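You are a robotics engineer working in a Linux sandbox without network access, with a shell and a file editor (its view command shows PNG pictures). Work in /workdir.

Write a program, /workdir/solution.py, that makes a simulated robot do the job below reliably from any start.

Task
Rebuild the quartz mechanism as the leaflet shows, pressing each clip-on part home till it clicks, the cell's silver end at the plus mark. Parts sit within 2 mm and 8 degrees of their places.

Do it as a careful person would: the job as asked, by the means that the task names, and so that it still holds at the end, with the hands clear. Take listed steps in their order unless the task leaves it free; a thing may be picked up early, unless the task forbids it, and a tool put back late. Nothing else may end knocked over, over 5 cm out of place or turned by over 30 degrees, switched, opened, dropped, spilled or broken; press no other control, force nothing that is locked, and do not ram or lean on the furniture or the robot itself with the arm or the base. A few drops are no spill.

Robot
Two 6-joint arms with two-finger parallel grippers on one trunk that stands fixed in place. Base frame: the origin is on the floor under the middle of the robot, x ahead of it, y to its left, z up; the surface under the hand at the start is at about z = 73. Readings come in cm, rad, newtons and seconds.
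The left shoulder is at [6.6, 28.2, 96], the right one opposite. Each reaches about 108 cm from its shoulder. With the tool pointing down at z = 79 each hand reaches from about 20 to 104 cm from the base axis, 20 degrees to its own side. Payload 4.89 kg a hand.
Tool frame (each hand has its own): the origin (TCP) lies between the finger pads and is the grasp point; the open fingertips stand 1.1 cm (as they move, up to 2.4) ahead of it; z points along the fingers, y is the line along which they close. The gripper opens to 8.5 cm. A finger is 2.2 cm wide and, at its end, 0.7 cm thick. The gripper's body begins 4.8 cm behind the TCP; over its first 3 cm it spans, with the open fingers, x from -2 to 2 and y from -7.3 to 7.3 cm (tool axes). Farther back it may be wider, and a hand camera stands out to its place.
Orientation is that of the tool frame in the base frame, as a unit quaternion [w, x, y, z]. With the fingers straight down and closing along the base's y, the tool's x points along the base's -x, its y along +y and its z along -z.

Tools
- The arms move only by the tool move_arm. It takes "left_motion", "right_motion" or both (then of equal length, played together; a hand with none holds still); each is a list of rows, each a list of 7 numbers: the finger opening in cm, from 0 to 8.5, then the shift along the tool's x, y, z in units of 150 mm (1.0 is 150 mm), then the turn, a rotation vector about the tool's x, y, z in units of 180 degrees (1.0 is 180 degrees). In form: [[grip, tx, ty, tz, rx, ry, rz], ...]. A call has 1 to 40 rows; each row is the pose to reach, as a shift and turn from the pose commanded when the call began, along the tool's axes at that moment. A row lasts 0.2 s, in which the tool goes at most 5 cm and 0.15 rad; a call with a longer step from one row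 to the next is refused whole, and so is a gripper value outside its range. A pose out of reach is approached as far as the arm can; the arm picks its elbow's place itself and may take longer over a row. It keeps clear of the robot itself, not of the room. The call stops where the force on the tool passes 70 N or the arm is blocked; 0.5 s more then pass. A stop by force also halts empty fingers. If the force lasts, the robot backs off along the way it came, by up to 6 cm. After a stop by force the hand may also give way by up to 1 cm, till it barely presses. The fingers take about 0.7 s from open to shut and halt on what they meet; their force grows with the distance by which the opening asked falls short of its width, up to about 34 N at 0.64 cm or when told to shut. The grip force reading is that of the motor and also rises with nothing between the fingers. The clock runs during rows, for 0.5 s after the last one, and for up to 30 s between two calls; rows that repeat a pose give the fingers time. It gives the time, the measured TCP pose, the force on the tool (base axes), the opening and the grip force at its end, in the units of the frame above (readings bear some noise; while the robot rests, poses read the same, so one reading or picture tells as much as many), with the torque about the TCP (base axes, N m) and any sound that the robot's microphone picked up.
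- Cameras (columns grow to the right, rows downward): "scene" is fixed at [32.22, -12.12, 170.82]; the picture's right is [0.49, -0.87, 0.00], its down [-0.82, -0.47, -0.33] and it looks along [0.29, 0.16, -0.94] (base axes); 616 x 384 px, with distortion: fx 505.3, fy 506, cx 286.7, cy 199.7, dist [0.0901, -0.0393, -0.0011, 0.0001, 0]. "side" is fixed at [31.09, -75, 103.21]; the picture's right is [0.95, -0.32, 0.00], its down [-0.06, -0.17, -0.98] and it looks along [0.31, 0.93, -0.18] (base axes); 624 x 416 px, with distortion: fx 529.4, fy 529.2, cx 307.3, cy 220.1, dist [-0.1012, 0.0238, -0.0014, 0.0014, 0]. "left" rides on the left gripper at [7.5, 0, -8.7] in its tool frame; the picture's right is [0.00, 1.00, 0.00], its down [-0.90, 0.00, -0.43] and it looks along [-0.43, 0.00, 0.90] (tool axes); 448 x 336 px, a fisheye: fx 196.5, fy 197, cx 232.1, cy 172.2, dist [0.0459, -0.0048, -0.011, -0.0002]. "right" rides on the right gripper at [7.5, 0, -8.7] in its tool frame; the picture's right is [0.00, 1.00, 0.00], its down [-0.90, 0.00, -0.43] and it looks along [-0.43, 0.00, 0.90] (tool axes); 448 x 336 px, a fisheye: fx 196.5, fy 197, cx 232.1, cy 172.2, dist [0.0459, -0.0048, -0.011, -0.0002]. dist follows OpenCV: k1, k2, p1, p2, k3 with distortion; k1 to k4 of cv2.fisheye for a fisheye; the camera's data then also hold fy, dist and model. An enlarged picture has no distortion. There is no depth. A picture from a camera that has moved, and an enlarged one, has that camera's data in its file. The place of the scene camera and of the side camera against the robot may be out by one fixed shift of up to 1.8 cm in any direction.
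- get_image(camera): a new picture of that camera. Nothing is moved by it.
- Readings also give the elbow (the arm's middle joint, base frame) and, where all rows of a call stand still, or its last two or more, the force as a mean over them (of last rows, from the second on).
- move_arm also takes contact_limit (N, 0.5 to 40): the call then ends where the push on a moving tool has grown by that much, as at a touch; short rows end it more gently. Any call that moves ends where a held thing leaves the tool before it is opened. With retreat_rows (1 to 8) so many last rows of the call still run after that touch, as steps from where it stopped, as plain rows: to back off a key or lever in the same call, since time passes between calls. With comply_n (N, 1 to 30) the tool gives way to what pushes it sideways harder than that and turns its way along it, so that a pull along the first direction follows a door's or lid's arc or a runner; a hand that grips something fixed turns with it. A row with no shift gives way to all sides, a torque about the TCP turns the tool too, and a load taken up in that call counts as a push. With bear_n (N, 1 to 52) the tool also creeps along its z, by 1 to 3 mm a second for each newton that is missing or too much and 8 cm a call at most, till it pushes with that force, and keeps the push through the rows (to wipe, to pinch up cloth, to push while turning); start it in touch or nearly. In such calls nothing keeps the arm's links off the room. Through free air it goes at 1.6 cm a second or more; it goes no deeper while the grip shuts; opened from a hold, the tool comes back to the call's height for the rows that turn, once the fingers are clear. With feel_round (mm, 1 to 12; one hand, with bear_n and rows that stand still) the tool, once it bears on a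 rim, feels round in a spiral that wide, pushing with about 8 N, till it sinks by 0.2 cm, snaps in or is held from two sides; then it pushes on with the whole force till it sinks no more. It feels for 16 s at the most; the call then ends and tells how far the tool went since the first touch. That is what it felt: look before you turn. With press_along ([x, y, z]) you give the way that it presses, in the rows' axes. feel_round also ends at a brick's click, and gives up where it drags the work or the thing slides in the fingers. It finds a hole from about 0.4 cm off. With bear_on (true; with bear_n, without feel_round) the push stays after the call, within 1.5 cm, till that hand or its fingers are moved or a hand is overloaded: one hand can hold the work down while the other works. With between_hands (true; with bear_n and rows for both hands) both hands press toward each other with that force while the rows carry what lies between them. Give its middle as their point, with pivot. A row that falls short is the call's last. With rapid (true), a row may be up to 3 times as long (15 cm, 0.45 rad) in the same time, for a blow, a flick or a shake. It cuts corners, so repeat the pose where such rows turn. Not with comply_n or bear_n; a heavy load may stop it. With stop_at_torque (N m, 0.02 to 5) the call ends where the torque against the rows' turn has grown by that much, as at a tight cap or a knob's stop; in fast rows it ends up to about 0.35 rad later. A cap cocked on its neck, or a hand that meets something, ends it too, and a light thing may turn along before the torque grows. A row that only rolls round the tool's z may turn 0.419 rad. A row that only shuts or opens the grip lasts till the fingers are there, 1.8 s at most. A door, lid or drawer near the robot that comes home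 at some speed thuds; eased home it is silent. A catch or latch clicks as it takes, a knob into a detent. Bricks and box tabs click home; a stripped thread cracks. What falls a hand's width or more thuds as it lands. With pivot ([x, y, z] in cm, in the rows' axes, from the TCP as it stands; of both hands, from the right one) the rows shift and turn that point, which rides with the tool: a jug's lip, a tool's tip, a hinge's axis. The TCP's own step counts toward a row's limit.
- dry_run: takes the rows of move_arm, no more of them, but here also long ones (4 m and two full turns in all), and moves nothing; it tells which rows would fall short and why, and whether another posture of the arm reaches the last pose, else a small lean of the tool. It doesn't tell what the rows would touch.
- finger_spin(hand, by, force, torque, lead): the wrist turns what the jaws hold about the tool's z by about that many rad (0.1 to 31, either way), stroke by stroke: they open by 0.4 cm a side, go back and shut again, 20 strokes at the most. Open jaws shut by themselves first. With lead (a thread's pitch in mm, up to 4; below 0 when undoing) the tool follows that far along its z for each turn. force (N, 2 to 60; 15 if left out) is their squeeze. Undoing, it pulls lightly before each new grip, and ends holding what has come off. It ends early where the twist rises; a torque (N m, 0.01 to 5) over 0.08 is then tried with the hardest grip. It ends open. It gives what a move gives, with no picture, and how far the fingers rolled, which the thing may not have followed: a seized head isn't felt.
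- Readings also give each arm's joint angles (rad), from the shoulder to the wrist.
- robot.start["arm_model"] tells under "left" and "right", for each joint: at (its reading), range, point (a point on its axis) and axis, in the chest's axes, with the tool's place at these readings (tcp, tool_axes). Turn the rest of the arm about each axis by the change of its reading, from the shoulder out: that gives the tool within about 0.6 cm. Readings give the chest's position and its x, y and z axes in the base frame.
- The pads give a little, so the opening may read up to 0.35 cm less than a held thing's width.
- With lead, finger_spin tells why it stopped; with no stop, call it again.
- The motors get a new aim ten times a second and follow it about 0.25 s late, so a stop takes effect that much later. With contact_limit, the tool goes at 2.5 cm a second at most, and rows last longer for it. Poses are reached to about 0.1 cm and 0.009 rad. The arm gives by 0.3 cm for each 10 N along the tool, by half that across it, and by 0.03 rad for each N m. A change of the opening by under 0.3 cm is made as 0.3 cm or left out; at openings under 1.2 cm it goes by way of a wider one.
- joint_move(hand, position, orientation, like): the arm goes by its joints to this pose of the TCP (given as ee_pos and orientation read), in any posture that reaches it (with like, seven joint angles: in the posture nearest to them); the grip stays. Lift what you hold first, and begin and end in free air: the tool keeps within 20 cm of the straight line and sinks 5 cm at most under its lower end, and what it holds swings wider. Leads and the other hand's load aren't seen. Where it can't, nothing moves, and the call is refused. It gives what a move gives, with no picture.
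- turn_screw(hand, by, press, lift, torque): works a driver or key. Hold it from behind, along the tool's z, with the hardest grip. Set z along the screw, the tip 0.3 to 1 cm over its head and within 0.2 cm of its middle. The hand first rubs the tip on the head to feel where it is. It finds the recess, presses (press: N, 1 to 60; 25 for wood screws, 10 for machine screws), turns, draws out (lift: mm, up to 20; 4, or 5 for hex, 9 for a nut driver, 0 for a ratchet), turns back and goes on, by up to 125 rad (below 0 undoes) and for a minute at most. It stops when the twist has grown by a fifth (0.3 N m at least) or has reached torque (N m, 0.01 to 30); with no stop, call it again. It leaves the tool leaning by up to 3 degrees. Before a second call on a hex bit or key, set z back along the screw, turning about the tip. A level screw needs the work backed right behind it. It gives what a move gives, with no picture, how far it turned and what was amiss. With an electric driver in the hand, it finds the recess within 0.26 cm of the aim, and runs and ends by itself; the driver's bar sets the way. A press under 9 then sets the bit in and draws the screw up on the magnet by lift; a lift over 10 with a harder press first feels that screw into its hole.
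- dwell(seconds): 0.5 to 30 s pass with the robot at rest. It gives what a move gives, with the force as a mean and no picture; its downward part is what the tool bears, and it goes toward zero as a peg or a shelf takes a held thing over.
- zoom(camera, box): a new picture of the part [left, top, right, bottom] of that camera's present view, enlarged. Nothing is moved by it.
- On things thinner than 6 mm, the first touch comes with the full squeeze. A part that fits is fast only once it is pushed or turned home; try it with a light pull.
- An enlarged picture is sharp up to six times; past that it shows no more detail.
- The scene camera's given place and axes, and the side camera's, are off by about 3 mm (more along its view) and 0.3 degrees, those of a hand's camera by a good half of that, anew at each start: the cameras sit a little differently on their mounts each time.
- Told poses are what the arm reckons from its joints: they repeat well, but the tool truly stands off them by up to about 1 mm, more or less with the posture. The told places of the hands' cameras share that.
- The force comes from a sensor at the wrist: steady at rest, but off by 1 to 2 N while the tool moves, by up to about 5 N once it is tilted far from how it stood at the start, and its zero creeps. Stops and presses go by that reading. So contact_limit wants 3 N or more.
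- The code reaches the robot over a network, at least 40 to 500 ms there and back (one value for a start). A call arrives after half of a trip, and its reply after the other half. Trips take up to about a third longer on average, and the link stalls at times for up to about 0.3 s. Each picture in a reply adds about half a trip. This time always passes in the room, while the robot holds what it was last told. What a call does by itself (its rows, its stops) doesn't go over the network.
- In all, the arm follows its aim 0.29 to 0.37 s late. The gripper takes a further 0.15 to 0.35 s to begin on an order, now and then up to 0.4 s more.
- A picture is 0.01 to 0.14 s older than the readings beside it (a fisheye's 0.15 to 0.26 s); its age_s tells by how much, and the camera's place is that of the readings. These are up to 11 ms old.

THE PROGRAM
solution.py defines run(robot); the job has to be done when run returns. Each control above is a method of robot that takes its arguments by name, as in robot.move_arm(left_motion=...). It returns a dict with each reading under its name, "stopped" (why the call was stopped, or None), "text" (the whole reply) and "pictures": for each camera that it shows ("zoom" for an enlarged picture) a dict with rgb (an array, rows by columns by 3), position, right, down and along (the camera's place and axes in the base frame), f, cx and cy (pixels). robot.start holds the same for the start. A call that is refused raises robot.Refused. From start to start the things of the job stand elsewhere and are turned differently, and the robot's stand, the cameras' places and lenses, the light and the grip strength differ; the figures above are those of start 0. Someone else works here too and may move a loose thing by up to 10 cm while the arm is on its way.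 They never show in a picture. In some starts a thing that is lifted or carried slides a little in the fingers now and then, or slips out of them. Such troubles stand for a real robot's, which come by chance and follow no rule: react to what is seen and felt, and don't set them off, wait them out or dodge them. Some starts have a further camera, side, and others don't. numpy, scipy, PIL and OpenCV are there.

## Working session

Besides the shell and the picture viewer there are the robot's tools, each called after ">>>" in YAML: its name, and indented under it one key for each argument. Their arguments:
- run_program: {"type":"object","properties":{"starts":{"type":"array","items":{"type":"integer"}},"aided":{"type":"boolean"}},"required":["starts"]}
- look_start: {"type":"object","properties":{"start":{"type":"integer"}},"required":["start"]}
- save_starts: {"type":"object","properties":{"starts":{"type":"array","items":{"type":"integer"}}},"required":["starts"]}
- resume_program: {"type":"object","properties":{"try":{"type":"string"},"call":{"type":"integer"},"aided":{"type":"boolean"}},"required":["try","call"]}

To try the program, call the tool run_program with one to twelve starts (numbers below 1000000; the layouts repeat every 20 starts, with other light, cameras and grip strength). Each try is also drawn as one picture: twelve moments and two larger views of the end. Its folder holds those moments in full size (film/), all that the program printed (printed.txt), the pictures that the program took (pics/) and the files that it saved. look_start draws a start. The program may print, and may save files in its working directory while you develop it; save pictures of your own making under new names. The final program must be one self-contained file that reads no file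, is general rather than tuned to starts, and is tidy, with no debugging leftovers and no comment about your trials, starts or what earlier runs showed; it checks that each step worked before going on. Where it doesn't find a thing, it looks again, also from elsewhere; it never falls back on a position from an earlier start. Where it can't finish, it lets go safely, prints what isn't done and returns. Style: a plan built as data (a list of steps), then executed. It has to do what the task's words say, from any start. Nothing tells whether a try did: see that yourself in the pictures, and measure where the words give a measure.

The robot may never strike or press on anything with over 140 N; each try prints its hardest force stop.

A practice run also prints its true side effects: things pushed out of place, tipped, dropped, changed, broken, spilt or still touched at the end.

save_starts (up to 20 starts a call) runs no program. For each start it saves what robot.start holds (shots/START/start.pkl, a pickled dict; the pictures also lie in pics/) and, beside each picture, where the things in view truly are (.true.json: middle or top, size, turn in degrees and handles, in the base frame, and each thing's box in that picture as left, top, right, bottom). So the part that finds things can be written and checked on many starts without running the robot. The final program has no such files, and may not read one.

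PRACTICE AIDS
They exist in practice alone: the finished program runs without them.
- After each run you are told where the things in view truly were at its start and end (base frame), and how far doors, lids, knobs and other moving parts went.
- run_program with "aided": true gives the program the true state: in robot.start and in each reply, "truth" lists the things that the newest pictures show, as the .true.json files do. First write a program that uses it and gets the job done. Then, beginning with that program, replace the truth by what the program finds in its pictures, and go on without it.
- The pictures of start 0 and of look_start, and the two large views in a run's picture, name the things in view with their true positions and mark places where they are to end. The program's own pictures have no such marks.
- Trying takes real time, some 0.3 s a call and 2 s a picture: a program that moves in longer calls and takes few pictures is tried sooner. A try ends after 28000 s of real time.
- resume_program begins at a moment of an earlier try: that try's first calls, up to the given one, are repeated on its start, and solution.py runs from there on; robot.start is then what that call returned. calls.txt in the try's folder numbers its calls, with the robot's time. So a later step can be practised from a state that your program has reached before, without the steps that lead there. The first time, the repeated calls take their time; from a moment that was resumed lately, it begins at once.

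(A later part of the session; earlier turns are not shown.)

```bash
cd /workdir && cat src/head.py src/a_geometry.py src/b_models.py
```

```text
"""Rebuilds the quartz mechanism, part by part, in the order of its leaflet.

The hand cameras find the parts by colour, then measure them by fitting edge models: where each
lies, how it sits in the fingers and where its seat is. The last millimetres go by feel.
"""

import re
from collections import Counter, namedtuple
from itertools import product

import cv2
import numpy as np
from numpy.linalg import inv, norm
from scipy.spatial.transform import Rotation
# ---------------------------------------------------------------- geometry

def pose(x=0.0, y=0.0, z=0.0, yaw=0.0):
    """A 4 x 4 pose: a turn about z, then a shift."""
    c, s = np.cos(yaw), np.sin(yaw)
    return np.array([[c, -s, 0, x], [s, c, 0, y], [0, 0, 1, z], [0, 0, 0, 1.0]])


def twist(shift=(0, 0, 0), turn=(0, 0, 0)):
    """A pose from a shift and a rotation vector."""
    T = np.eye(4)
    T[:3, :3] = Rotation.from_rotvec(turn).as_matrix()
    T[:3, 3] = shift
    return T


def untwist(T):
    """The shift and the rotation vector of a pose, as six numbers."""
    return np.concatenate([T[:3, 3], Rotation.from_matrix(T[:3, :3]).as_rotvec()])


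def carry(T, points):
    return np.asarray(points, float) @ T[:3, :3].T + T[:3, 3]


def about(point, turn):
    """A turn about a point."""
    return twist(point, turn) @ twist(-np.asarray(point, float))


def above(T, height):
    return pose(z=max(height - T[2, 3], 0)) @ T


def yaw_of(T):
    return np.arctan2(T[1, 0], T[0, 0])


def wrap(angle, period=2 * np.pi):
    return (angle + period / 2) % period - period / 2


def unit(v):
    return v / (np.linalg.norm(v, axis=-1, keepdims=True) + 1e-12)


def cross2(a, b):
    return a[..., 0] * b[..., 1] - a[..., 1] * b[..., 0]


def line_edge(a, b, step):
    """Points and tangents along a straight edge, its ends left out."""
    a, b = np.asarray(a, float), np.asarray(b, float)
    n = max(1, int(np.linalg.norm(b - a) / step + 0.3))
    along = (np.arange(n)[:, None] + 0.7) / (n + 0.4)
    return np.hstack([a + along * (b - a), np.tile(unit(b - a), (n, 1))])


def ring_edge(x, y, r, z, step):
    """Points and tangents round a level circle."""
    a = np.linspace(0, 2 * np.pi, max(8, int(2 * np.pi * r / step + 0.3)), endpoint=False)
    c, s = np.cos(a), np.sin(a)
    return np.column_stack([x + r * c, y + r * s, z + 0 * a, -s, c, 0 * a])


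def within_layer(points, eye, z0, z1):
    """The ends, in plan, of each line of sight's stretch between two heights."""
    way = eye - points
    rise = np.where(np.abs(way[:, 2]) < 1e-9, 1e-9, way[:, 2])
    t = np.sort([(z0 - points[:, 2]) / rise, (z1 - points[:, 2]) / rise], axis=0).clip(0, 1)
    a, b = (points[:, :2] + k[:, None] * way[:, :2] for k in t)
    return a, b, t[1] > t[0]


SKIN = 0.012


class Prism:
    """An upright prism. Its outline runs anticlockwise; holes are (x, y, r)."""

    def __init__(self, outline, z0, z1, holes=(), foot=True):
        self.outline, self.z0, self.z1 = np.array(outline, float), z0, z1
        self.holes, self.foot = holes, foot
        self.sides = np.roll(self.outline, -1, axis=0) - self.outline
        inward = unit(self.sides)[:, ::-1] * [-1, 1]
        self.core = self.outline + SKIN * (inward + np.roll(inward, 1, axis=0))

    def edges(self, eye, step):
        found = [ring_edge(x, y, r, self.z1, step) for x, y, r in self.holes]
        for a, side in zip(self.outline, self.sides):
            for z in (self.z0, self.z1) if self.foot and self.z1 > self.z0 else (self.z1,):
                found.append(line_edge([*a, z], [*(a + side), z], step))
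            if self.z1 - self.z0 > 0.35:
                found.append(line_edge([*a, self.z0], [*a, self.z1], step))
        return np.vstack(found)

    def crest(self, step):
        return np.vstack([np.linspace([*a, self.z1], [*(a + side), self.z1], 2 + int(norm(side) / step))
                          for a, side in zip(self.outline, self.sides)])

    def covers(self, plan):
        """Which of these points in plan lie inside the outline."""
        p, q = self.core, np.roll(self.core, -1, axis=0)
        x, y = plan[:, :1], plan[:, 1:2]
        at = p[:, 0] + (y - p[:, 1]) * (q[:, 0] - p[:, 0]) / (q[:, 1] - p[:, 1] + 1e-12)
        return (((p[:, 1] > y) != (q[:, 1] > y)) & (x < at)).sum(axis=1) % 2 == 1

    def hides(self, points, eye):
        if self.z1 <= self.z0:
            return np.zeros(len(points), bool)
        a, b, met = within_layer(points, eye, self.z0 + SKIN, self.z1 - SKIN)
        met &= (np.maximum(a, b) > self.core.min(axis=0)).all(axis=1)
        met &= (np.minimum(a, b) < self.core.max(axis=0)).all(axis=1)
        a, b = a[met, None], b[met, None]
        p, q = self.core, np.roll(self.core, -1, axis=0)
        crossed = ((cross2(b - a, p - a) * cross2(b - a, q - a) < 0)
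                   & (cross2(q - p, a - p) * cross2(q - p, b - p) < 0))
        met[met] = crossed.any(axis=1) | self.covers(a[:, 0])
        return met


def box(x0, x1, y0, y1, z0, z1, **more):
    return Prism([(x0, y0), (x1, y0), (x1, y1), (x0, y1)], z0, z1, **more)


class Post:
    """An upright cylinder, or a cone if its top has another radius; rims: which are seen."""

    def __init__(self, x, y, r, z0, z1, top=None, bore=None, rims=(0, 1)):
        self.at, self.r, self.z0, self.z1 = np.array([x, y], float), r, z0, z1
        self.top, self.bore, self.rims = top or r, bore, rims

    def edges(self, eye, step):
        ends = [(self.r, self.z0), (self.top, self.z1)]
        found = [ring_edge(*self.at, *ends[k], step) for k in self.rims]
        if self.bore:
            found.append(ring_edge(*self.at, self.bore, self.z1, step))
        way = eye[:2] - self.at
        r_at_eye = self.r + (self.top - self.r) * (eye[2] - self.z0) / (self.z1 - self.z0)
        if np.hypot(*way) > 1.2 * abs(r_at_eye):
            for sign in (-1, 1):
                a = np.arctan2(way[1], way[0]) + sign * np.arccos(r_at_eye / np.hypot(*way))
                out = np.array([np.cos(a), np.sin(a)])
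                found.append(line_edge(*([*(self.at + r * out), z] for r, z in ends), step))
        return np.vstack(found or [np.zeros((0, 6))])

    def crest(self, step):
        return np.vstack([ring_edge(*self.at, self.r + (self.top - self.r) * share,
                                    self.z0 + (self.z1 - self.z0) * share, step)[:, :3]
                          for share in np.linspace(0, 1, 2 + int((self.z1 - self.z0) / 0.5))])

    def hides(self, points, eye):
        a, b, met = within_layer(points, eye, self.z0 + SKIN, self.z1 - SKIN)
        t = (((self.at - a) * (b - a)).sum(axis=1) / (((b - a) ** 2).sum(axis=1) + 1e-12)).clip(0, 1)
        gap = np.linalg.norm(a + t[:, None] * (b - a) - self.at, axis=1)
        return met & (gap < min(self.r, self.top) - SKIN)


class Turned:
    """A solid in a pose of its own."""

    def __init__(self, solid, T):
        self.solid, self.T = solid, T

    def edges(self, eye, step):
        found = self.solid.edges(carry(inv(self.T), eye), step)
        return np.hstack([carry(self.T, found[:, :3]), found[:, 3:] @ self.T[:3, :3].T])

    def crest(self, step):
        return carry(self.T, self.solid.crest(step))

    def hides(self, points, eye):
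        return self.solid.hides(carry(inv(self.T), points), carry(inv(self.T), eye))


class Lines:
    """Straight edges that hide nothing."""

    def __init__(self, ends):
        self.ends = ends

    def edges(self, eye, step):
        return np.vstack([line_edge(a, b, step) for a, b in self.ends])

    def hides(self, points, eye):
        return np.zeros(len(points), bool)


def hidden(points, eye, things):
    """Which points the things, given as (solids, pose), hide from the eye."""
    out = np.zeros(len(points), bool)
    for solids, T in things:
        back = inv(T)
        local, local_eye = carry(back, points), carry(back, eye)
        for solid in solids:
            out |= solid.hides(local, local_eye)
    return out
# ---------------------------------------------------------------- shapes, in cm
# The housing's frame: x to the plus mark, y to the cell, z up from its floor.

def peg(x, y, r, z0, z1, tip=0.05):
    return [Post(x, y, r, z0, z1 - 0.21, rims=(0,)), Post(x, y, r, z1 - 0.21, z1, top=tip, rims=(1,))]


def socket(x0, x1, y0, y1, wall_x, wall_y, z0=0.0, z1=0.485):
    return [box(x0 - wall_x, x1 + wall_x, y0 - wall_y, y1 + wall_y, z0, z1), box(x0, x1, y0, y1, z1, z1)]


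ARBORS = {"rotor": (-2.7, -2.5, 0.0), "white gear": (-1.7, -1.309, 0.294),
          "yellow gear": (-0.269, -2.309, 0.514), "blue gear": (0.992, -1.248, 0.735),
          "red gear": (2.302, -2.558, 0.956), "green gear": (2.9, -0.337, 0.956)}
PILLARS = [(-2.0, -4.0), (4.0, -4.0), (-0.3, -0.1)]
FLOOR_HEIGHT = 1.47
RIM = 0.39


def housing_shape():
    arm, bar = 0.357, 0.07
    plus = np.array([(arm, -bar), (arm, bar), (bar, bar)])
    plus = np.vstack([plus @ pose(yaw=k * np.pi / 2)[:2, :2].T for k in range(4)])
    shape = [box(-5.04, 5.04, -4.752, 4.836, RIM, RIM), box(-4.813, 4.813, -4.525, 4.609, RIM, RIM),
             box(-4.813, 4.813, 0.95, 1.106, 0, 0.4), box(-1.39, 1.39, 4.836, 5.867, 0, 0),
             Prism(plus + (3.897, 3.428), 0, 0), box(-4.242, -3.58, 3.469, 3.787, 0, 0)]
    shape += socket(-2.653, 1.253, 0.534, 0.789, 0.19, 0.166)
    for name, (x, y, z) in ARBORS.items():
        shape += peg(x, y, 0.122, z, 3.4 if name == "green gear" else 1.8, 0.04)
        shape += [Post(x, y, 0.28, 0, z)] if z else []
    for x, y in PILLARS:
        shape += [Post(x, y, 0.3, 0, 1.935)] + peg(x, y, 0.147, 1.935, 2.365)
    shape += peg(-3.9, -3.0, 0.149, 0, 0.814) + peg(-3.9, 0.05, 0.149, 0, 0.814)
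    for side in (-1, 1):
        shape += peg(side * 4.63, -4.33, 0.197, 0, 1.1, 0.08) + peg(side * 4.63, 0.73, 0.197, 0, 1.1, 0.08)
        shape += peg(side * 0.8, 5.397, 0.175, 0, 0.604)
        shape += socket(*sorted((side * 2.583, side * 2.801)), 2.709, 3.993, 0.185, 0.202)
        clip = sorted((side * 1.514, side * 1.888))
        shape += [box(*clip, 2.314, 2.576, 0, 1.245), box(*clip, 4.126, 4.389, 0, 1.245),
                  box(*clip, 2.576, 4.126, 0, 0.49)]
    return shape


def gear_shape(teeth, tip, height):
    angles = (np.arange(teeth)[:, None] + [-0.44, -0.17, 0.17, 0.44]) * 2 * np.pi / teeth
    outline = np.dstack([np.cos(angles), np.sin(angles)]) * (tip - np.array([[0.11], [0], [0], [0.11]]))
    return [Prism(outline.reshape(-1, 2), 0, 0.135, foot=False),
            Post(0, 0, 0.28, 0.4 if height > 1 else 0.15, height, bore=0.14, rims=(1,))]


BRIDGE = [(-2.4, -4.4), (-1.6, -4.4), (-0.8, -3), (2, -3.3), (3.6, -4.4), (4.4, -4.4), (4.4, -3.6),
          (0.2, 0.3), (-0.8, 0.3), (-2.2, -0.9), (-3.2, -2.2), (-3.2, -2.9)]
BRIDGE_MIDDLE = np.array([0.0, -2.05])
COVER_HOLE = np.array([2.89, 1.46])


def bridge_shape():
    holes = [(*(at - BRIDGE_MIDDLE), 0.2) for at in np.array(PILLARS)]
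    bumps = [Post(*(at[:2] - BRIDGE_MIDDLE), 0.24, 0.266, 0.296, rims=(1,))
             for at in np.array(list(ARBORS.values())[:5])]
    return [Prism(BRIDGE - BRIDGE_MIDDLE, 0, 0.266, holes)] + bumps


HOUSING = housing_shape()
SHAPES = {
    "stator plate": [Prism([(-0.476, -1.906), (1.939, -1.906), (1.939, -0.148), (0.482, -0.148),
                            (0.482, 1.94), (-0.476, 1.94)], 0, 0.145,
                           [(0, -1.525, 0.211), (0, 1.525, 0.211), (1.2, -1.025, 0.554)])],
    "rotor": [Post(0, 0, 0.453, 0, 0.184), Post(0, 0, 0.38, 0.184, 0.5, rims=()),
              Post(0, 0, 0.28, 0.5, 1.85, bore=0.14, rims=(1,))],
    "copper coil": [box(-0.486, 0.486, -1.917, 1.917, 0, 0.148, holes=[(0, -1.525, 0.2), (0, 1.525, 0.2)]),
                    box(-0.5, 0.5, 1.047, 1.138, 0.148, 1.248), box(-0.5, 0.5, -1.138, -1.047, 0.148, 1.248)],
    "circuit card": [box(-1.9, 1.9, -0.083, 0.083, 0, 1.85)],
    "white gear": gear_shape(40, 1.26, 1.57),
    "yellow gear": gear_shape(46, 1.465, 1.36),
    "blue gear": gear_shape(43, 1.36, 1.14),
    "red gear": gear_shape(49, 1.56, 0.91),
    "green gear": gear_shape(26, 0.86, 0.92),
    "bridge plate": bridge_shape(),
    "silver contact": [box(-0.064, 0.064, -0.6, 0.6, 0.18, 1.8)],
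    "gold contact": [box(-0.064, 0.064, -0.6, 0.6, 0.18, 1.8)],
    "smoky cover": [box(-5.03, 5.03, -2.925, 2.925, 0, 2.05, holes=[(*COVER_HOLE, 0.3)])],
    "hanger plate": [Prism([(-1.5, -0.5), (1.5, -0.5), (1.5, 1.4), (0.7, 2.5), (-0.7, 2.5), (-1.5, 1.4)],
                           0, 0.135, [(-0.8, 0, 0.224), (0.8, 0, 0.224), (0, 1.5, 0.425)])],
    "setting wheel": [Post(0, 0, 0.75, 0, 1.03), Post(0, 0, 0.75, 1.03, 1.13, top=0.65, rims=(1,))],
    "red cell": [Turned(post, twist((0, 0, 0.72), (0, np.pi / 2, 0))) for post in (
        Post(0, 0, 0.72, -2.42, 1.364), Post(0, 0, 0.72, 1.364, 2.42, rims=(1,)), Post(0, 0, 0.266, 2.42, 2.525))],
}

CONTACT_FOOT = [box(-0.064, 0.064, -0.6, 0.6, 0.18, 1.36)]

# The boards hold these parts ready, on pegs or leaning in slots. Their frames lie on the table.
BOARDS = {
    "parts board": {"stator plate": (1.54, 5.47, 1.86), "copper coil": (-7.86, -0.94, 1.86),
                    "bridge plate": (-6.05, 5.01, 1.86), "hanger plate": (7.34, 4.15, 1.86),
                    "circuit card": (-2.71, -0.97, 1.0), "gold contact": (2.92, -1.0, 1.0),
                    "silver contact": (7.16, -1.0, 1.0)},
    "gear board": {"blue gear": (-5.5, 2.84, 1.86), "red gear": (5.5, 2.84, 1.86),
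                   "green gear": (0.0, -2.75, 1.86)},
}
SLOTS = {"circuit card": socket(-1.99, 1.99, -0.15, 0.15, 0.39, 0.38, 0, 0.65),
         "gold contact": socket(-0.135, 0.135, -0.665, 0.665, 0.395, 0.4, 0, 0.65),
         "silver contact": socket(-0.135, 0.135, -0.665, 0.665, 0.395, 0.4, 0, 0.65)}
JIG = [box(-7.2, 7.2, -5.35, 5.35, -FLOOR_HEIGHT, -0.9), box(-5.6, 5.6, -5.35, 5.35, -FLOOR_HEIGHT, 0)]
SHAPES.update({
    "housing": HOUSING + JIG,
    "leaflet": [box(-21, 21, 0.58 * z, 0.58 * z + 1, z - 1, z) for z in np.arange(1, 28, 1.5)],
    "parts board": [box(-9.9, 9.9, -8.53, 8.53, 0, 1)]
    + [Post(x, y, 0.2, 1, 2.2) for x in (-6.35, -2.75) for y in (-5.0, -6.9)]
    + [box(x - 1, x + 1, y - 1, y + 1, 1, 2.6) for x, y, _ in BOARDS["parts board"].values()],
    "gear board": [box(-8.1, 8.1, -5.48, 5.48, 0, 1)]
    + [Post(x, y, 0.28, 1, 2.7) for x in (-5.5, 0, 5.5) for y in (2.84, -2.75)],
})

# The hand's frame is the tool's, turned upright: z up, x toward the camera.
UPRIGHT = np.diag([1.0, -1, -1, 1])
PAD_HALF, PAD_THICK, PAD_LONG = 1.1, 0.662, 3.705


def tip_depth(gap):
    """How far below the hand's origin the fingers end; they swing on links."""
    return np.sqrt(5.715 ** 2 - (gap / 2 - 0.575) ** 2) - 3.236


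def finger_shape(gap):
    z, shape = -tip_depth(gap), []
    for side in (-1, 1):
        pad, back, link = (sorted(side * (gap / 2 + np.array(span)))
                           for span in ((-0.03, 0.72), (0.7, 1.35), (0.4, 2.2)))
        shape += [box(-PAD_HALF, PAD_HALF, *pad, z, z + PAD_LONG), box(-0.8, 0.8, *back, z + 0.6, z + PAD_LONG),
                  box(-1.4, 1.4, *link, z + PAD_LONG, z + 8)]
    return shape


def pad_lines(gap):
    """The edges of the pads that their hand's camera sees."""
    x, tip, ends = PAD_HALF, -tip_depth(gap), []
    low, end, top = tip + 0.65, tip + 0.315, tip + PAD_LONG
    for face, seam, back in np.outer((-1, 1), gap / 2 + np.array([0, 0.158, PAD_THICK])):
        ends += [((x, face, top), (x, back, top)), ((x, seam, low), (x, seam, top)),
                 ((x, back, low), (x, back, top)), ((-x, face, top), (-x, seam, top)),
                 ((x, face, top), (-x, face, top)), ((-x, face, low + 0.4), (-x, face, top)),
                 ((x, face, end), (x, back, end))]
    return [Lines(ends)]


def cloud(shape, T, step=0.12):
    """Points along the upper edges of a shape."""
    return carry(T, np.vstack([solid.crest(step) for solid in shape]))


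def clearance(points, hand, shut, opened):
    """The room that points leave to a hand that comes from above and moves its fingers."""
    x, y, z = carry(inv(hand), points).T
    y, tip, room = np.abs(y), -tip_depth(shut), np.inf
    for back, front, near, far, low in (
            (-PAD_HALF, PAD_HALF, shut / 2, opened / 2 + 0.72, tip),
            (-0.8, 0.8, shut / 2, opened / 2 + 1.35, tip + 0.6),
            (-1.6, 1.6, -1, opened / 2 + 2.4, tip + 3.2), (-2, 2, -1, 7.3, 4), (-4, 4, -1, 4.5, 7.5),
            (-6.5, 11, -1, 2, 7), (-6.5, 6.5, -1, 6.5, 18)):
        beyond = np.array([back - x, x - front, near - y, y - far, low - z])
        room = np.minimum(room, norm(beyond.clip(0), axis=0) + beyond.max(axis=0).clip(None, 0))
    return np.min(room, initial=np.inf)


def radius_of(name):
    return norm(cloud(SHAPES[name], np.eye(4))[:, :2], axis=1).max()
```

```bash
cd /workdir && cat src/c_fitting.py src/d_hand.py src/e_parts.py
```

```text
# ---------------------------------------------------------------- fitting shapes to pictures

Fit = namedtuple("Fit", "pose support")
BINS = 8


class View:
    """A picture without distortion, and where its camera stood."""

    def __init__(self, picture, camera, shades=()):
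        self.rgb, self.camera, self.shades = picture["rgb"], camera, list(shades)
        self.finger_row, self.maps = np.inf, {}
        self.f, self.centre = picture["f"], np.array([picture["cx"], picture["cy"]])
        self.eye, self.size = camera[:3, 3], np.array(self.rgb.shape[1::-1])
        self.smooth = cv2.GaussianBlur(self.rgb.astype(np.float32), (0, 0), 0.7)

    def project(self, points):
        seen = carry(inv(self.camera), points)
        return self.f * seen[..., :2] / seen[..., 2:] + self.centre

    def on_level(self, pixels, z):
        """Where the lines of sight through these pixels meet a level plane."""
        flat = (np.asarray(pixels, float) - self.centre) / self.f
        way = np.concatenate([flat, np.ones_like(flat[..., :1])], axis=-1) @ self.camera[:3, :3].T
        return self.eye + way * (z - self.eye[2]) / way[..., 2:]

    def inside(self, pixels, margin=0):
        return ((pixels > margin) & (pixels < self.size - 1 - margin)).all(axis=-1)

    def sample(self, pixels):
        return cv2.remap(self.smooth, pixels.astype(np.float32), None, cv2.INTER_CUBIC,
                         borderMode=cv2.BORDER_REPLICATE)

    def outline(self, shape, T, shades=(), spacing=5.0):
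        """The shape's edges that this view sees, as points and tangents in the shape's frame."""
        step = spacing * norm(self.eye - T[:3, 3]) / self.f
        edges = np.vstack([solid.edges(carry(inv(T), self.eye), step) for solid in shape])
        edges = edges[self.inside(self.project(carry(T, edges[:, :3])), 6)]
        return edges[~hidden(carry(T, edges[:, :3]), self.eye, [(shape, T), *shades, *self.shades])]

    def trace(self, edges, T):
        """Pixels and normals of edges in the picture."""
        pixels = self.project(carry(T, edges[:, :3]))
        ahead = self.project(carry(T, edges[:, :3] + 1e-3 * edges[:, 3:]))
        return pixels, unit(ahead - pixels)[:, ::-1] * [1, -1]

    def edge_offsets(self, pixels, normals, reach):
        """How far along each normal the picture has an edge, and how clear that is (0 to 1)."""
        steps = np.arange(-reach - 1, reach + 1.01, 0.5)
        across = pixels[:, None] + steps[None, :, None] * normals[:, None]
        along = normals[:, None, ::-1] * [-1, 1]
        profile = sum(self.sample(across + k * along) for k in (-1.5, 0, 1.5)) / 3
        slope, steps = norm(profile[:, 2:] - profile[:, :-2], axis=2), steps[2:-2]
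        left, middle, right = slope[:, :-2], slope[:, 1:-1], slope[:, 2:]
        peaks = middle * (middle >= left) * (middle > right) * np.exp(-(steps / reach) ** 2)
        best = np.arange(len(peaks)), peaks.argmax(axis=1)
        a, b, c = left[best], middle[best], right[best]
        clear = np.clip((b / (profile.mean(axis=(1, 2)) + 20) - 0.03) / 0.12, 0, 1) * (peaks[best] > 0)
        return np.where(clear > 0, steps[best[1]] + 0.25 * (a - c) / (a - 2 * b + c - 1e-6), 0), clear

    def edge_maps(self, slack):
        """For each direction, how clearly an edge runs so within slack pixels of each pixel."""
        dx, dy = (cv2.Sobel(self.smooth, -1, *order) / 8 for order in ((1, 0), (0, 1)))
        light = cv2.blur(self.smooth.mean(axis=2), (9, 9)) + 20
        angles = np.arange(BINS) * np.pi / BINS
        slopes = np.array([norm(np.cos(a) * dx + np.sin(a) * dy, axis=2) / light for a in angles])
        whole = slopes.max(axis=0) + 1e-6
        maps = (slopes / whole) ** 8 * whole ** 2 / (whole ** 2 + 0.05 ** 2)
        disc = cv2.getStructuringElement(cv2.MORPH_ELLIPSE, (2 * slack + 1,) * 2)
        maps = [cv2.GaussianBlur(cv2.dilate(m.astype(np.float32), disc), (0, 0), 1.0) for m in maps]
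        return [m - cv2.blur(m, (41, 41)) / 2 for m in maps]


def search(shape, poses, view, radius, shades=(), slack=1):
    """Each pose, shifted on its level by up to radius to where it matches best; the best first."""
    span = int(np.ceil(radius * view.f / norm(view.eye - poses[0][:3, 3])))
    if slack not in view.maps:
        view.maps[slack] = view.edge_maps(slack)
    maps = [np.pad(m, span) for m in view.maps[slack]]
    found = []
    for T in poses:
        edges = view.outline(shape, T, shades)
        if len(edges) < 8:
            found.append(Fit(T, -1.0))
            continue
        pixels, normals = view.trace(edges[::1 + len(edges) // 250], T)
        bins = np.round(np.arctan2(normals[:, 1], normals[:, 0]) * BINS / np.pi).astype(int) % BINS
        score = sum(maps[k][v:v + 2 * span + 1, u:u + 2 * span + 1]
                    for k, (u, v) in zip(bins, np.round(pixels).astype(int))) / len(bins)
        shift = np.array(np.unravel_index(score.argmax(), score.shape))[::-1] - span
        middle = carry(T, edges[:, :3].mean(axis=0))
        moved = view.on_level(view.project(middle) + shift, middle[2]) - middle
        found.append(Fit(twist(moved) @ T, float(score.max())))
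    return sorted(found, key=lambda match: -match.support)


def best_of(fits):
    return max(fits, key=lambda match: match.support)


def fit(shape, T, views, play, shades=(), reaches=(6, 4, 3, 2.5, 2, 2), prior=None, frame=None):
    """The pose at which the shape's edges lie on the pictures'.

    It may leave the prior pose by about play (three shifts, three turns), reckoned in the given
    frame. The support is the share of the edges that the pictures bear out.
    """
    prior = T if prior is None else prior
    frame = prior if frame is None else frame
    local = inv(frame) @ prior
    state, stiffness = untwist(inv(frame) @ T @ inv(local)), np.maximum(play, 1e-5) ** -2.0
    for count, reach in enumerate(reaches):
        if count % 3 == 0:
            outlines = [(view, view.outline(shape, T, shades)) for view in views]
            outlines = [(view, edges) for view, edges in outlines if len(edges)]
        if not outlines:
            return Fit(T, 0.0)
        slopes, offsets, clear = [], [], []
        for view, edges in outlines:
            pixels, normals = view.trace(edges, T)
            seen = carry(inv(view.camera) @ T, edges[:, :3])
            pull = np.column_stack([normals, -(normals * seen[:, :2]).sum(axis=1) / seen[:, 2]])
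            pull = view.f / seen[:, 2:] * pull @ view.camera[:3, :3].T @ frame[:3, :3]
            lever = carry(inv(frame) @ T, edges[:, :3]) - state[:3]
            slopes.append(np.hstack([pull, np.cross(lever, pull)]))
            for kept, more in zip((offsets, clear), view.edge_offsets(pixels, normals, reach)):
                kept.append(more)
        slopes, offsets, clear = np.vstack(slopes), np.concatenate(offsets), np.concatenate(clear)
        change = np.zeros(6)
        for _ in range(4):
            weights = clear / (1 + ((offsets - slopes @ change) / (0.3 * reach)) ** 2) ** 2 / 4
            change = np.linalg.solve(slopes.T @ (slopes * weights[:, None]) + np.diag(stiffness),
                                     slopes.T @ (weights * offsets) - stiffness * state)
        state = state + change
        T = frame @ twist(state[:3], state[3:]) @ local
    borne_out = np.minimum(3 * clear, 1) * (np.abs(offsets - slopes @ change) < 0.9)
    return Fit(T, float(borne_out.mean()))
# ---------------------------------------------------------------- one arm and its camera

class Trouble(Exception):
    """A step that did not work out."""


def camera_pose(picture):
    axes = np.column_stack([picture["right"], picture["down"], picture["along"]])
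    return twist(picture["position"], Rotation.from_matrix(axes).as_rotvec())


class Hand:
    """Poses are those of the upright hand frame: `at` as measured, `aim` as commanded."""

    def __init__(self, robot, side):
        self.robot, self.side, self.sign = robot, side, 1 if side == "left" else -1
        self.grip, self.idle, self.clicked = 8.5, np.zeros(3), False
        self.read(robot.start)
        self.aim = self.at
        self.lens = robot.start["pictures"][side]
        self.mount = inv(self.at) @ camera_pose(self.lens)
        self.pivot = np.array(robot.start["arm_model"][side]["point"][0][:2])

    def read(self, reply):
        w, x, y, z = reply[self.side + "_orientation"]
        self.at = twist(reply[self.side + "_ee_pos"], Rotation.from_quat([x, y, z, w]).as_rotvec()) @ UPRIGHT
        self.gap = max(reply[self.side + "_finger_gap"], 0.0)
        self.force = np.array(reply.get(self.side + "_mean force", reply[self.side + "_contact_force"])) - self.idle

    def send(self, poses, **options):
        """One call through these poses. Tells why it was stopped, if it was."""
        steps = [untwist(UPRIGHT @ inv(self.aim) @ T @ UPRIGHT) for T in poses]
        rows = [[float(v) for v in (self.grip, *step[:3] / 15, *step[3:] / np.pi)] for step in steps]
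        reply = self.robot.move_arm(**{self.side + "_motion": rows}, **options)
        self.read(reply)
        for sound in re.findall("snap|click|pop", "".join(re.findall("(?m)^heard.*", reply["text"].lower()))):
            self.clicked = sound != "pop"
        self.aim = self.at if reply["stopped"] else poses[-1]
        return reply["stopped"]

    def twist_of(self, T):
        """The wrist's turn at a pose, from the middle of its range."""
        way = T[:2, 3] - self.pivot
        pan = np.arctan2(way[1], way[0]) + self.sign * np.arcsin(min(13.8 / norm(way), 1))
        return wrap(yaw_of(T) - pan - np.pi)

    def line(self, start, end, step=4.5):
        """Poses along a straight line; the wrist turns through the middle of its range."""
        turn = wrap(yaw_of(end) - yaw_of(start))
        if abs(turn) > 0.3 or norm(end[:3, 3] - start[:3, 3]) > 6:
            turn += 2 * np.pi * np.round((self.twist_of(end) - self.twist_of(start) - turn) / (2 * np.pi))
        shift = end[:3, 3] - start[:3, 3]
        lean = untwist(inv(start) @ pose(yaw=-turn) @ end)[3:]
        count = int(np.ceil(max(norm(shift) / step, (abs(turn) + norm(lean)) / 0.145, 1)))
        poses = []
        for share in np.arange(1, count + 1) / count:
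            T = pose(yaw=share * turn) @ start @ twist(turn=share * lean)
            T[:3, 3] = start[:3, 3] + share * shift
            poses.append(T)
        return poses

    def go(self, *stations, grip=None, step=4.5, rest=0):
        """Through free air by way of these poses. At a rest the readings are taken as the truth."""
        self.grip = self.grip if grip is None else grip
        poses = [self.aim]
        for T in stations:
            poses += self.line(poses[-1], T, step) if not np.allclose(T, poses[-1]) else []
        poses = (poses[1:] or poses) + poses[-1:] * rest
        while poses:
            turned = [norm(untwist(inv(self.aim) @ T)[3:]) > 2.8 for T in poses[:40]] + [True]
            batch, poses = poses[:turned.index(True)], poses[turned.index(True):]
            stopped = self.send(batch)
            if stopped or norm(self.at[:3, 3] - batch[-1][:3, 3]) > 0.8:
                self.aim = self.at
                raise Trouble(stopped or f"the {self.side} arm fell short")
        if rest:
            miss = untwist(inv(self.aim) @ self.at)
            trust = 1.0 if norm(miss[:3]) > 0.17 else 0.5
            self.aim = self.aim @ twist(trust * miss[:3], trust * miss[3:])
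            self.idle, self.force = self.idle + self.force, np.zeros(3)

    def settle(self, T, within=0.08, **options):
        """To a pose in free air, once more if the arm comes to rest too far from it."""
        for _ in range(3):
            self.go(T, rest=2, **options)
            if norm(self.at[:3, 3] - T[:3, 3]) <= within:
                return

    def lower(self, T, limit=4.0):
        """Slowly to a pose, or till it touches. Tells whether it did."""
        return self.send(self.line(self.aim, T, 0.45), contact_limit=limit)

    def rise(self, height, rest=0):
        """Straight up, slowly at first."""
        slowly = self.line(self.aim, pose(z=0.6) @ self.aim, 0.3)
        self.go(*slowly, pose(z=height) @ self.aim, step=2.0, rest=rest)

    def press(self, force):
        """Down in small steps till a click, or till the push reaches this force. Then it eases off."""
        start = self.at[2, 3]
        for _ in range(int(force / 5) + 3):
            if self.clicked or self.force[2] > force or self.at[2, 3] < start - 0.6:
                break
            if self.send([twist((*(0.012 * self.force[:2]), -0.25)) @ self.aim] * 3):
                break
        self.send(self.line(self.aim, twist(self.at[:3, 3] - self.aim[:3, 3] + (0, 0, 0.02)) @ self.aim) * 2)

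    def fingers(self, grip):
        self.grip = grip
        self.send([self.aim] * 2)

    def let_go(self):
        """Opens just enough to leave a thing where it is."""
        held = self.gap
        for more in (0.4, 0.7, 1.2):
            self.fingers(min(max(held + more, 0.25 + more), 8.5))
            if self.gap > held + 0.15:
                return
        raise Trouble(f"the {self.side} hand did not open")

    def holds(self, width):
        return self.grip == 0 and max(width - 0.36, 0.06) < self.gap < width + 0.16

    def pixels(self, points):
        """Where points in the base frame lie in the whole fisheye picture."""
        seen, k = carry(inv(self.at @ self.mount), points), self.lens["dist"]
        off = norm(seen[..., :2], axis=-1, keepdims=True) + 1e-9
        angle = np.arctan2(off, seen[..., 2:])
        bent = angle * np.polyval([*k[::-1], 1], angle ** 2)
        return seen[..., :2] / off * bent * (self.lens["f"], self.lens["fy"]) + (self.lens["cx"], self.lens["cy"])

    def look(self, point, radius):
        """An enlarged picture of what lies within radius of the point."""
        size = np.array(self.lens["rgb"].shape[1::-1])
        distance = norm(np.asarray(point) - (self.at @ self.mount)[:3, 3])
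        half = np.clip(self.lens["f"] * np.arctan(radius / distance), 30, 110)
        middle = np.clip(self.pixels(point), half, size - half)
        reply = self.robot.zoom(camera=self.side, box=[float(v) for v in (*middle - half, *middle + half)])
        view = View(reply["pictures"]["zoom"], self.at @ self.mount, [(finger_shape(self.gap), self.at)])
        view.finger_row = view.project(carry(self.at, (PAD_HALF + 0.1, 0, -0.1 - tip_depth(self.gap))))[1]
        return view

    def calibrate(self):
        """Finds the camera's true place on its mount from the pads it sees. Tells whether it did."""
        view = self.look(carry(self.at, (0, 0, -0.8)), 2.3)
        view.shades = []
        way = unit(self.at[:3, 3] - view.eye)
        starts = [twist(far * way) @ self.at for far in np.arange(-1.2, 1.3, 0.2)]
        fits = [fit(pad_lines(self.gap + error), start.pose, [view], [0.5] * 3 + [0.003] * 3,
                    reaches=(8, 6, 4, 3, 2, 2), prior=self.at)
                for start in search(pad_lines(self.gap), starts, view, 1.2, slack=2)[:2]
                for error in np.arange(-0.08, 0.085, 0.01)]
        enough = max(best_of(fits).support - 0.03, 0.85)
        offsets = [untwist(inv(self.at) @ found.pose) for found in fits if found.support > enough]
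        if offsets:
            self.mount = inv(twist(*np.mean(offsets, axis=0).reshape(2, 3))) @ self.mount
        return bool(offsets)
# ---------------------------------------------------------------- how each part is held and seated

def tips(x, y, z, heading, pitch=0.0, roll=0.0):
    """A place for the point between the fingertips; heading is the camera's side, in degrees."""
    return pose(x, y, z, np.radians(heading)) @ twist(turn=np.radians([roll, pitch, 0]))


def hand_at(fingertips, gap):
    return fingertips @ pose(z=tip_depth(gap))


# seat: its place in the housing. grip: the fingertips in its own frame. width: between the pads.
# entry: how far over its seat it first meets its pins or slot. teeth: how many a round part has.
# push: where shut fingers can press it. clips: whether it clicks home. drop: how far over its seat
# it is let go. hang: how it turns between the pads. backed: the housing has to be held against it.
Part = namedtuple("Part", "seat grip width entry teeth push clips drop hang backed",
                  defaults=(None, None, False, 0.03, np.eye(4), False))


def gear(name, heading, teeth, hub):
    x, y, z = ARBORS[name]
    return Part(pose(x, y, z), tips(0, 0, hub, heading), 0.56, (3.4 if name == "green gear" else 1.8) - z, teeth)


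def contact(side):
    return Part(pose(side * 2.692, 3.351), tips(0, 0.3, 1.36, -90), 0.128, 0.485, clips=True,
                push=tips(side * 0.33, 0, 1.8, -90), hang=about((0, 0, 1.55), (0, -side * 0.085, 0)))


PARTS = {
    "stator plate": Part(pose(-3.9, -1.475), tips(0, 1.2, 0.195, -90, 25), 0.96, 0.81, drop=0.62),
    "rotor": gear("rotor", -50, 0, 0.68),
    "copper coil": Part(pose(-3.9, -1.475, 0.145), tips(0, 0.6, 0.45, -90), 1.0, 0.67),
    "circuit card": Part(pose(-0.7, 0.661), tips(2.15, 0, 0.85, 180), 0.166, 0.485, clips=True,
                         push=tips(0, 0.4, 1.85, 180)),
    "white gear": gear("white gear", -128, 40, 0.55),
    "yellow gear": gear("yellow gear", -52, 46, 0.55),
    "blue gear": gear("blue gear", -58, 43, 0.52),
    "green gear": gear("green gear", -160, 26, 0.28),
    "red gear": gear("red gear", -60, 49, 0.28),
    "bridge plate": Part(pose(*BRIDGE_MIDDLE, 1.935), tips(0.6, -1.2, -0.4, -90), 7.6, 0.43, clips=True,
                         push=tips(0.4, -0.2, 0.296, -90)),
    "silver contact": contact(-1),
    "gold contact": contact(1),
    "smoky cover": Part(pose(0, -1.8, RIM), tips(0, 0, 0.7, 0), 5.88, 0.71, clips=True, push=tips(0, 0, 2.1, -90)),
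    "hanger plate": Part(pose(0, 5.397), tips(0, 0.8, -0.55, -90), 3.0, 0.6, clips=True, backed=True,
                         push=tips(0, 1.05, 0.135, -90)),
    "setting wheel": Part(pose(2.9, -0.337, 2.62), tips(0, 0, 0.2, -90), 1.5, 0.78, teeth=0, clips=True,
                          push=tips(0, 0, 1.13, -90)),
    "red cell": Part(pose(0, 3.351, 0.6), tips(0, 0, 0.2, 0), 1.44, 0.9, clips=True, push=tips(0, 0, 1.44, -90)),
}
LOOSE = ["red cell", "yellow gear", "white gear", "setting wheel", "rotor", "smoky cover"]


def phases(name, T):
    """The pose, turned through the ways in which a gear's teeth may stand."""
    teeth = PARTS[name].teeth
    return [T @ pose(yaw=2 * np.pi * k / 5 / teeth) for k in range(5)] if teeth else [T]
```

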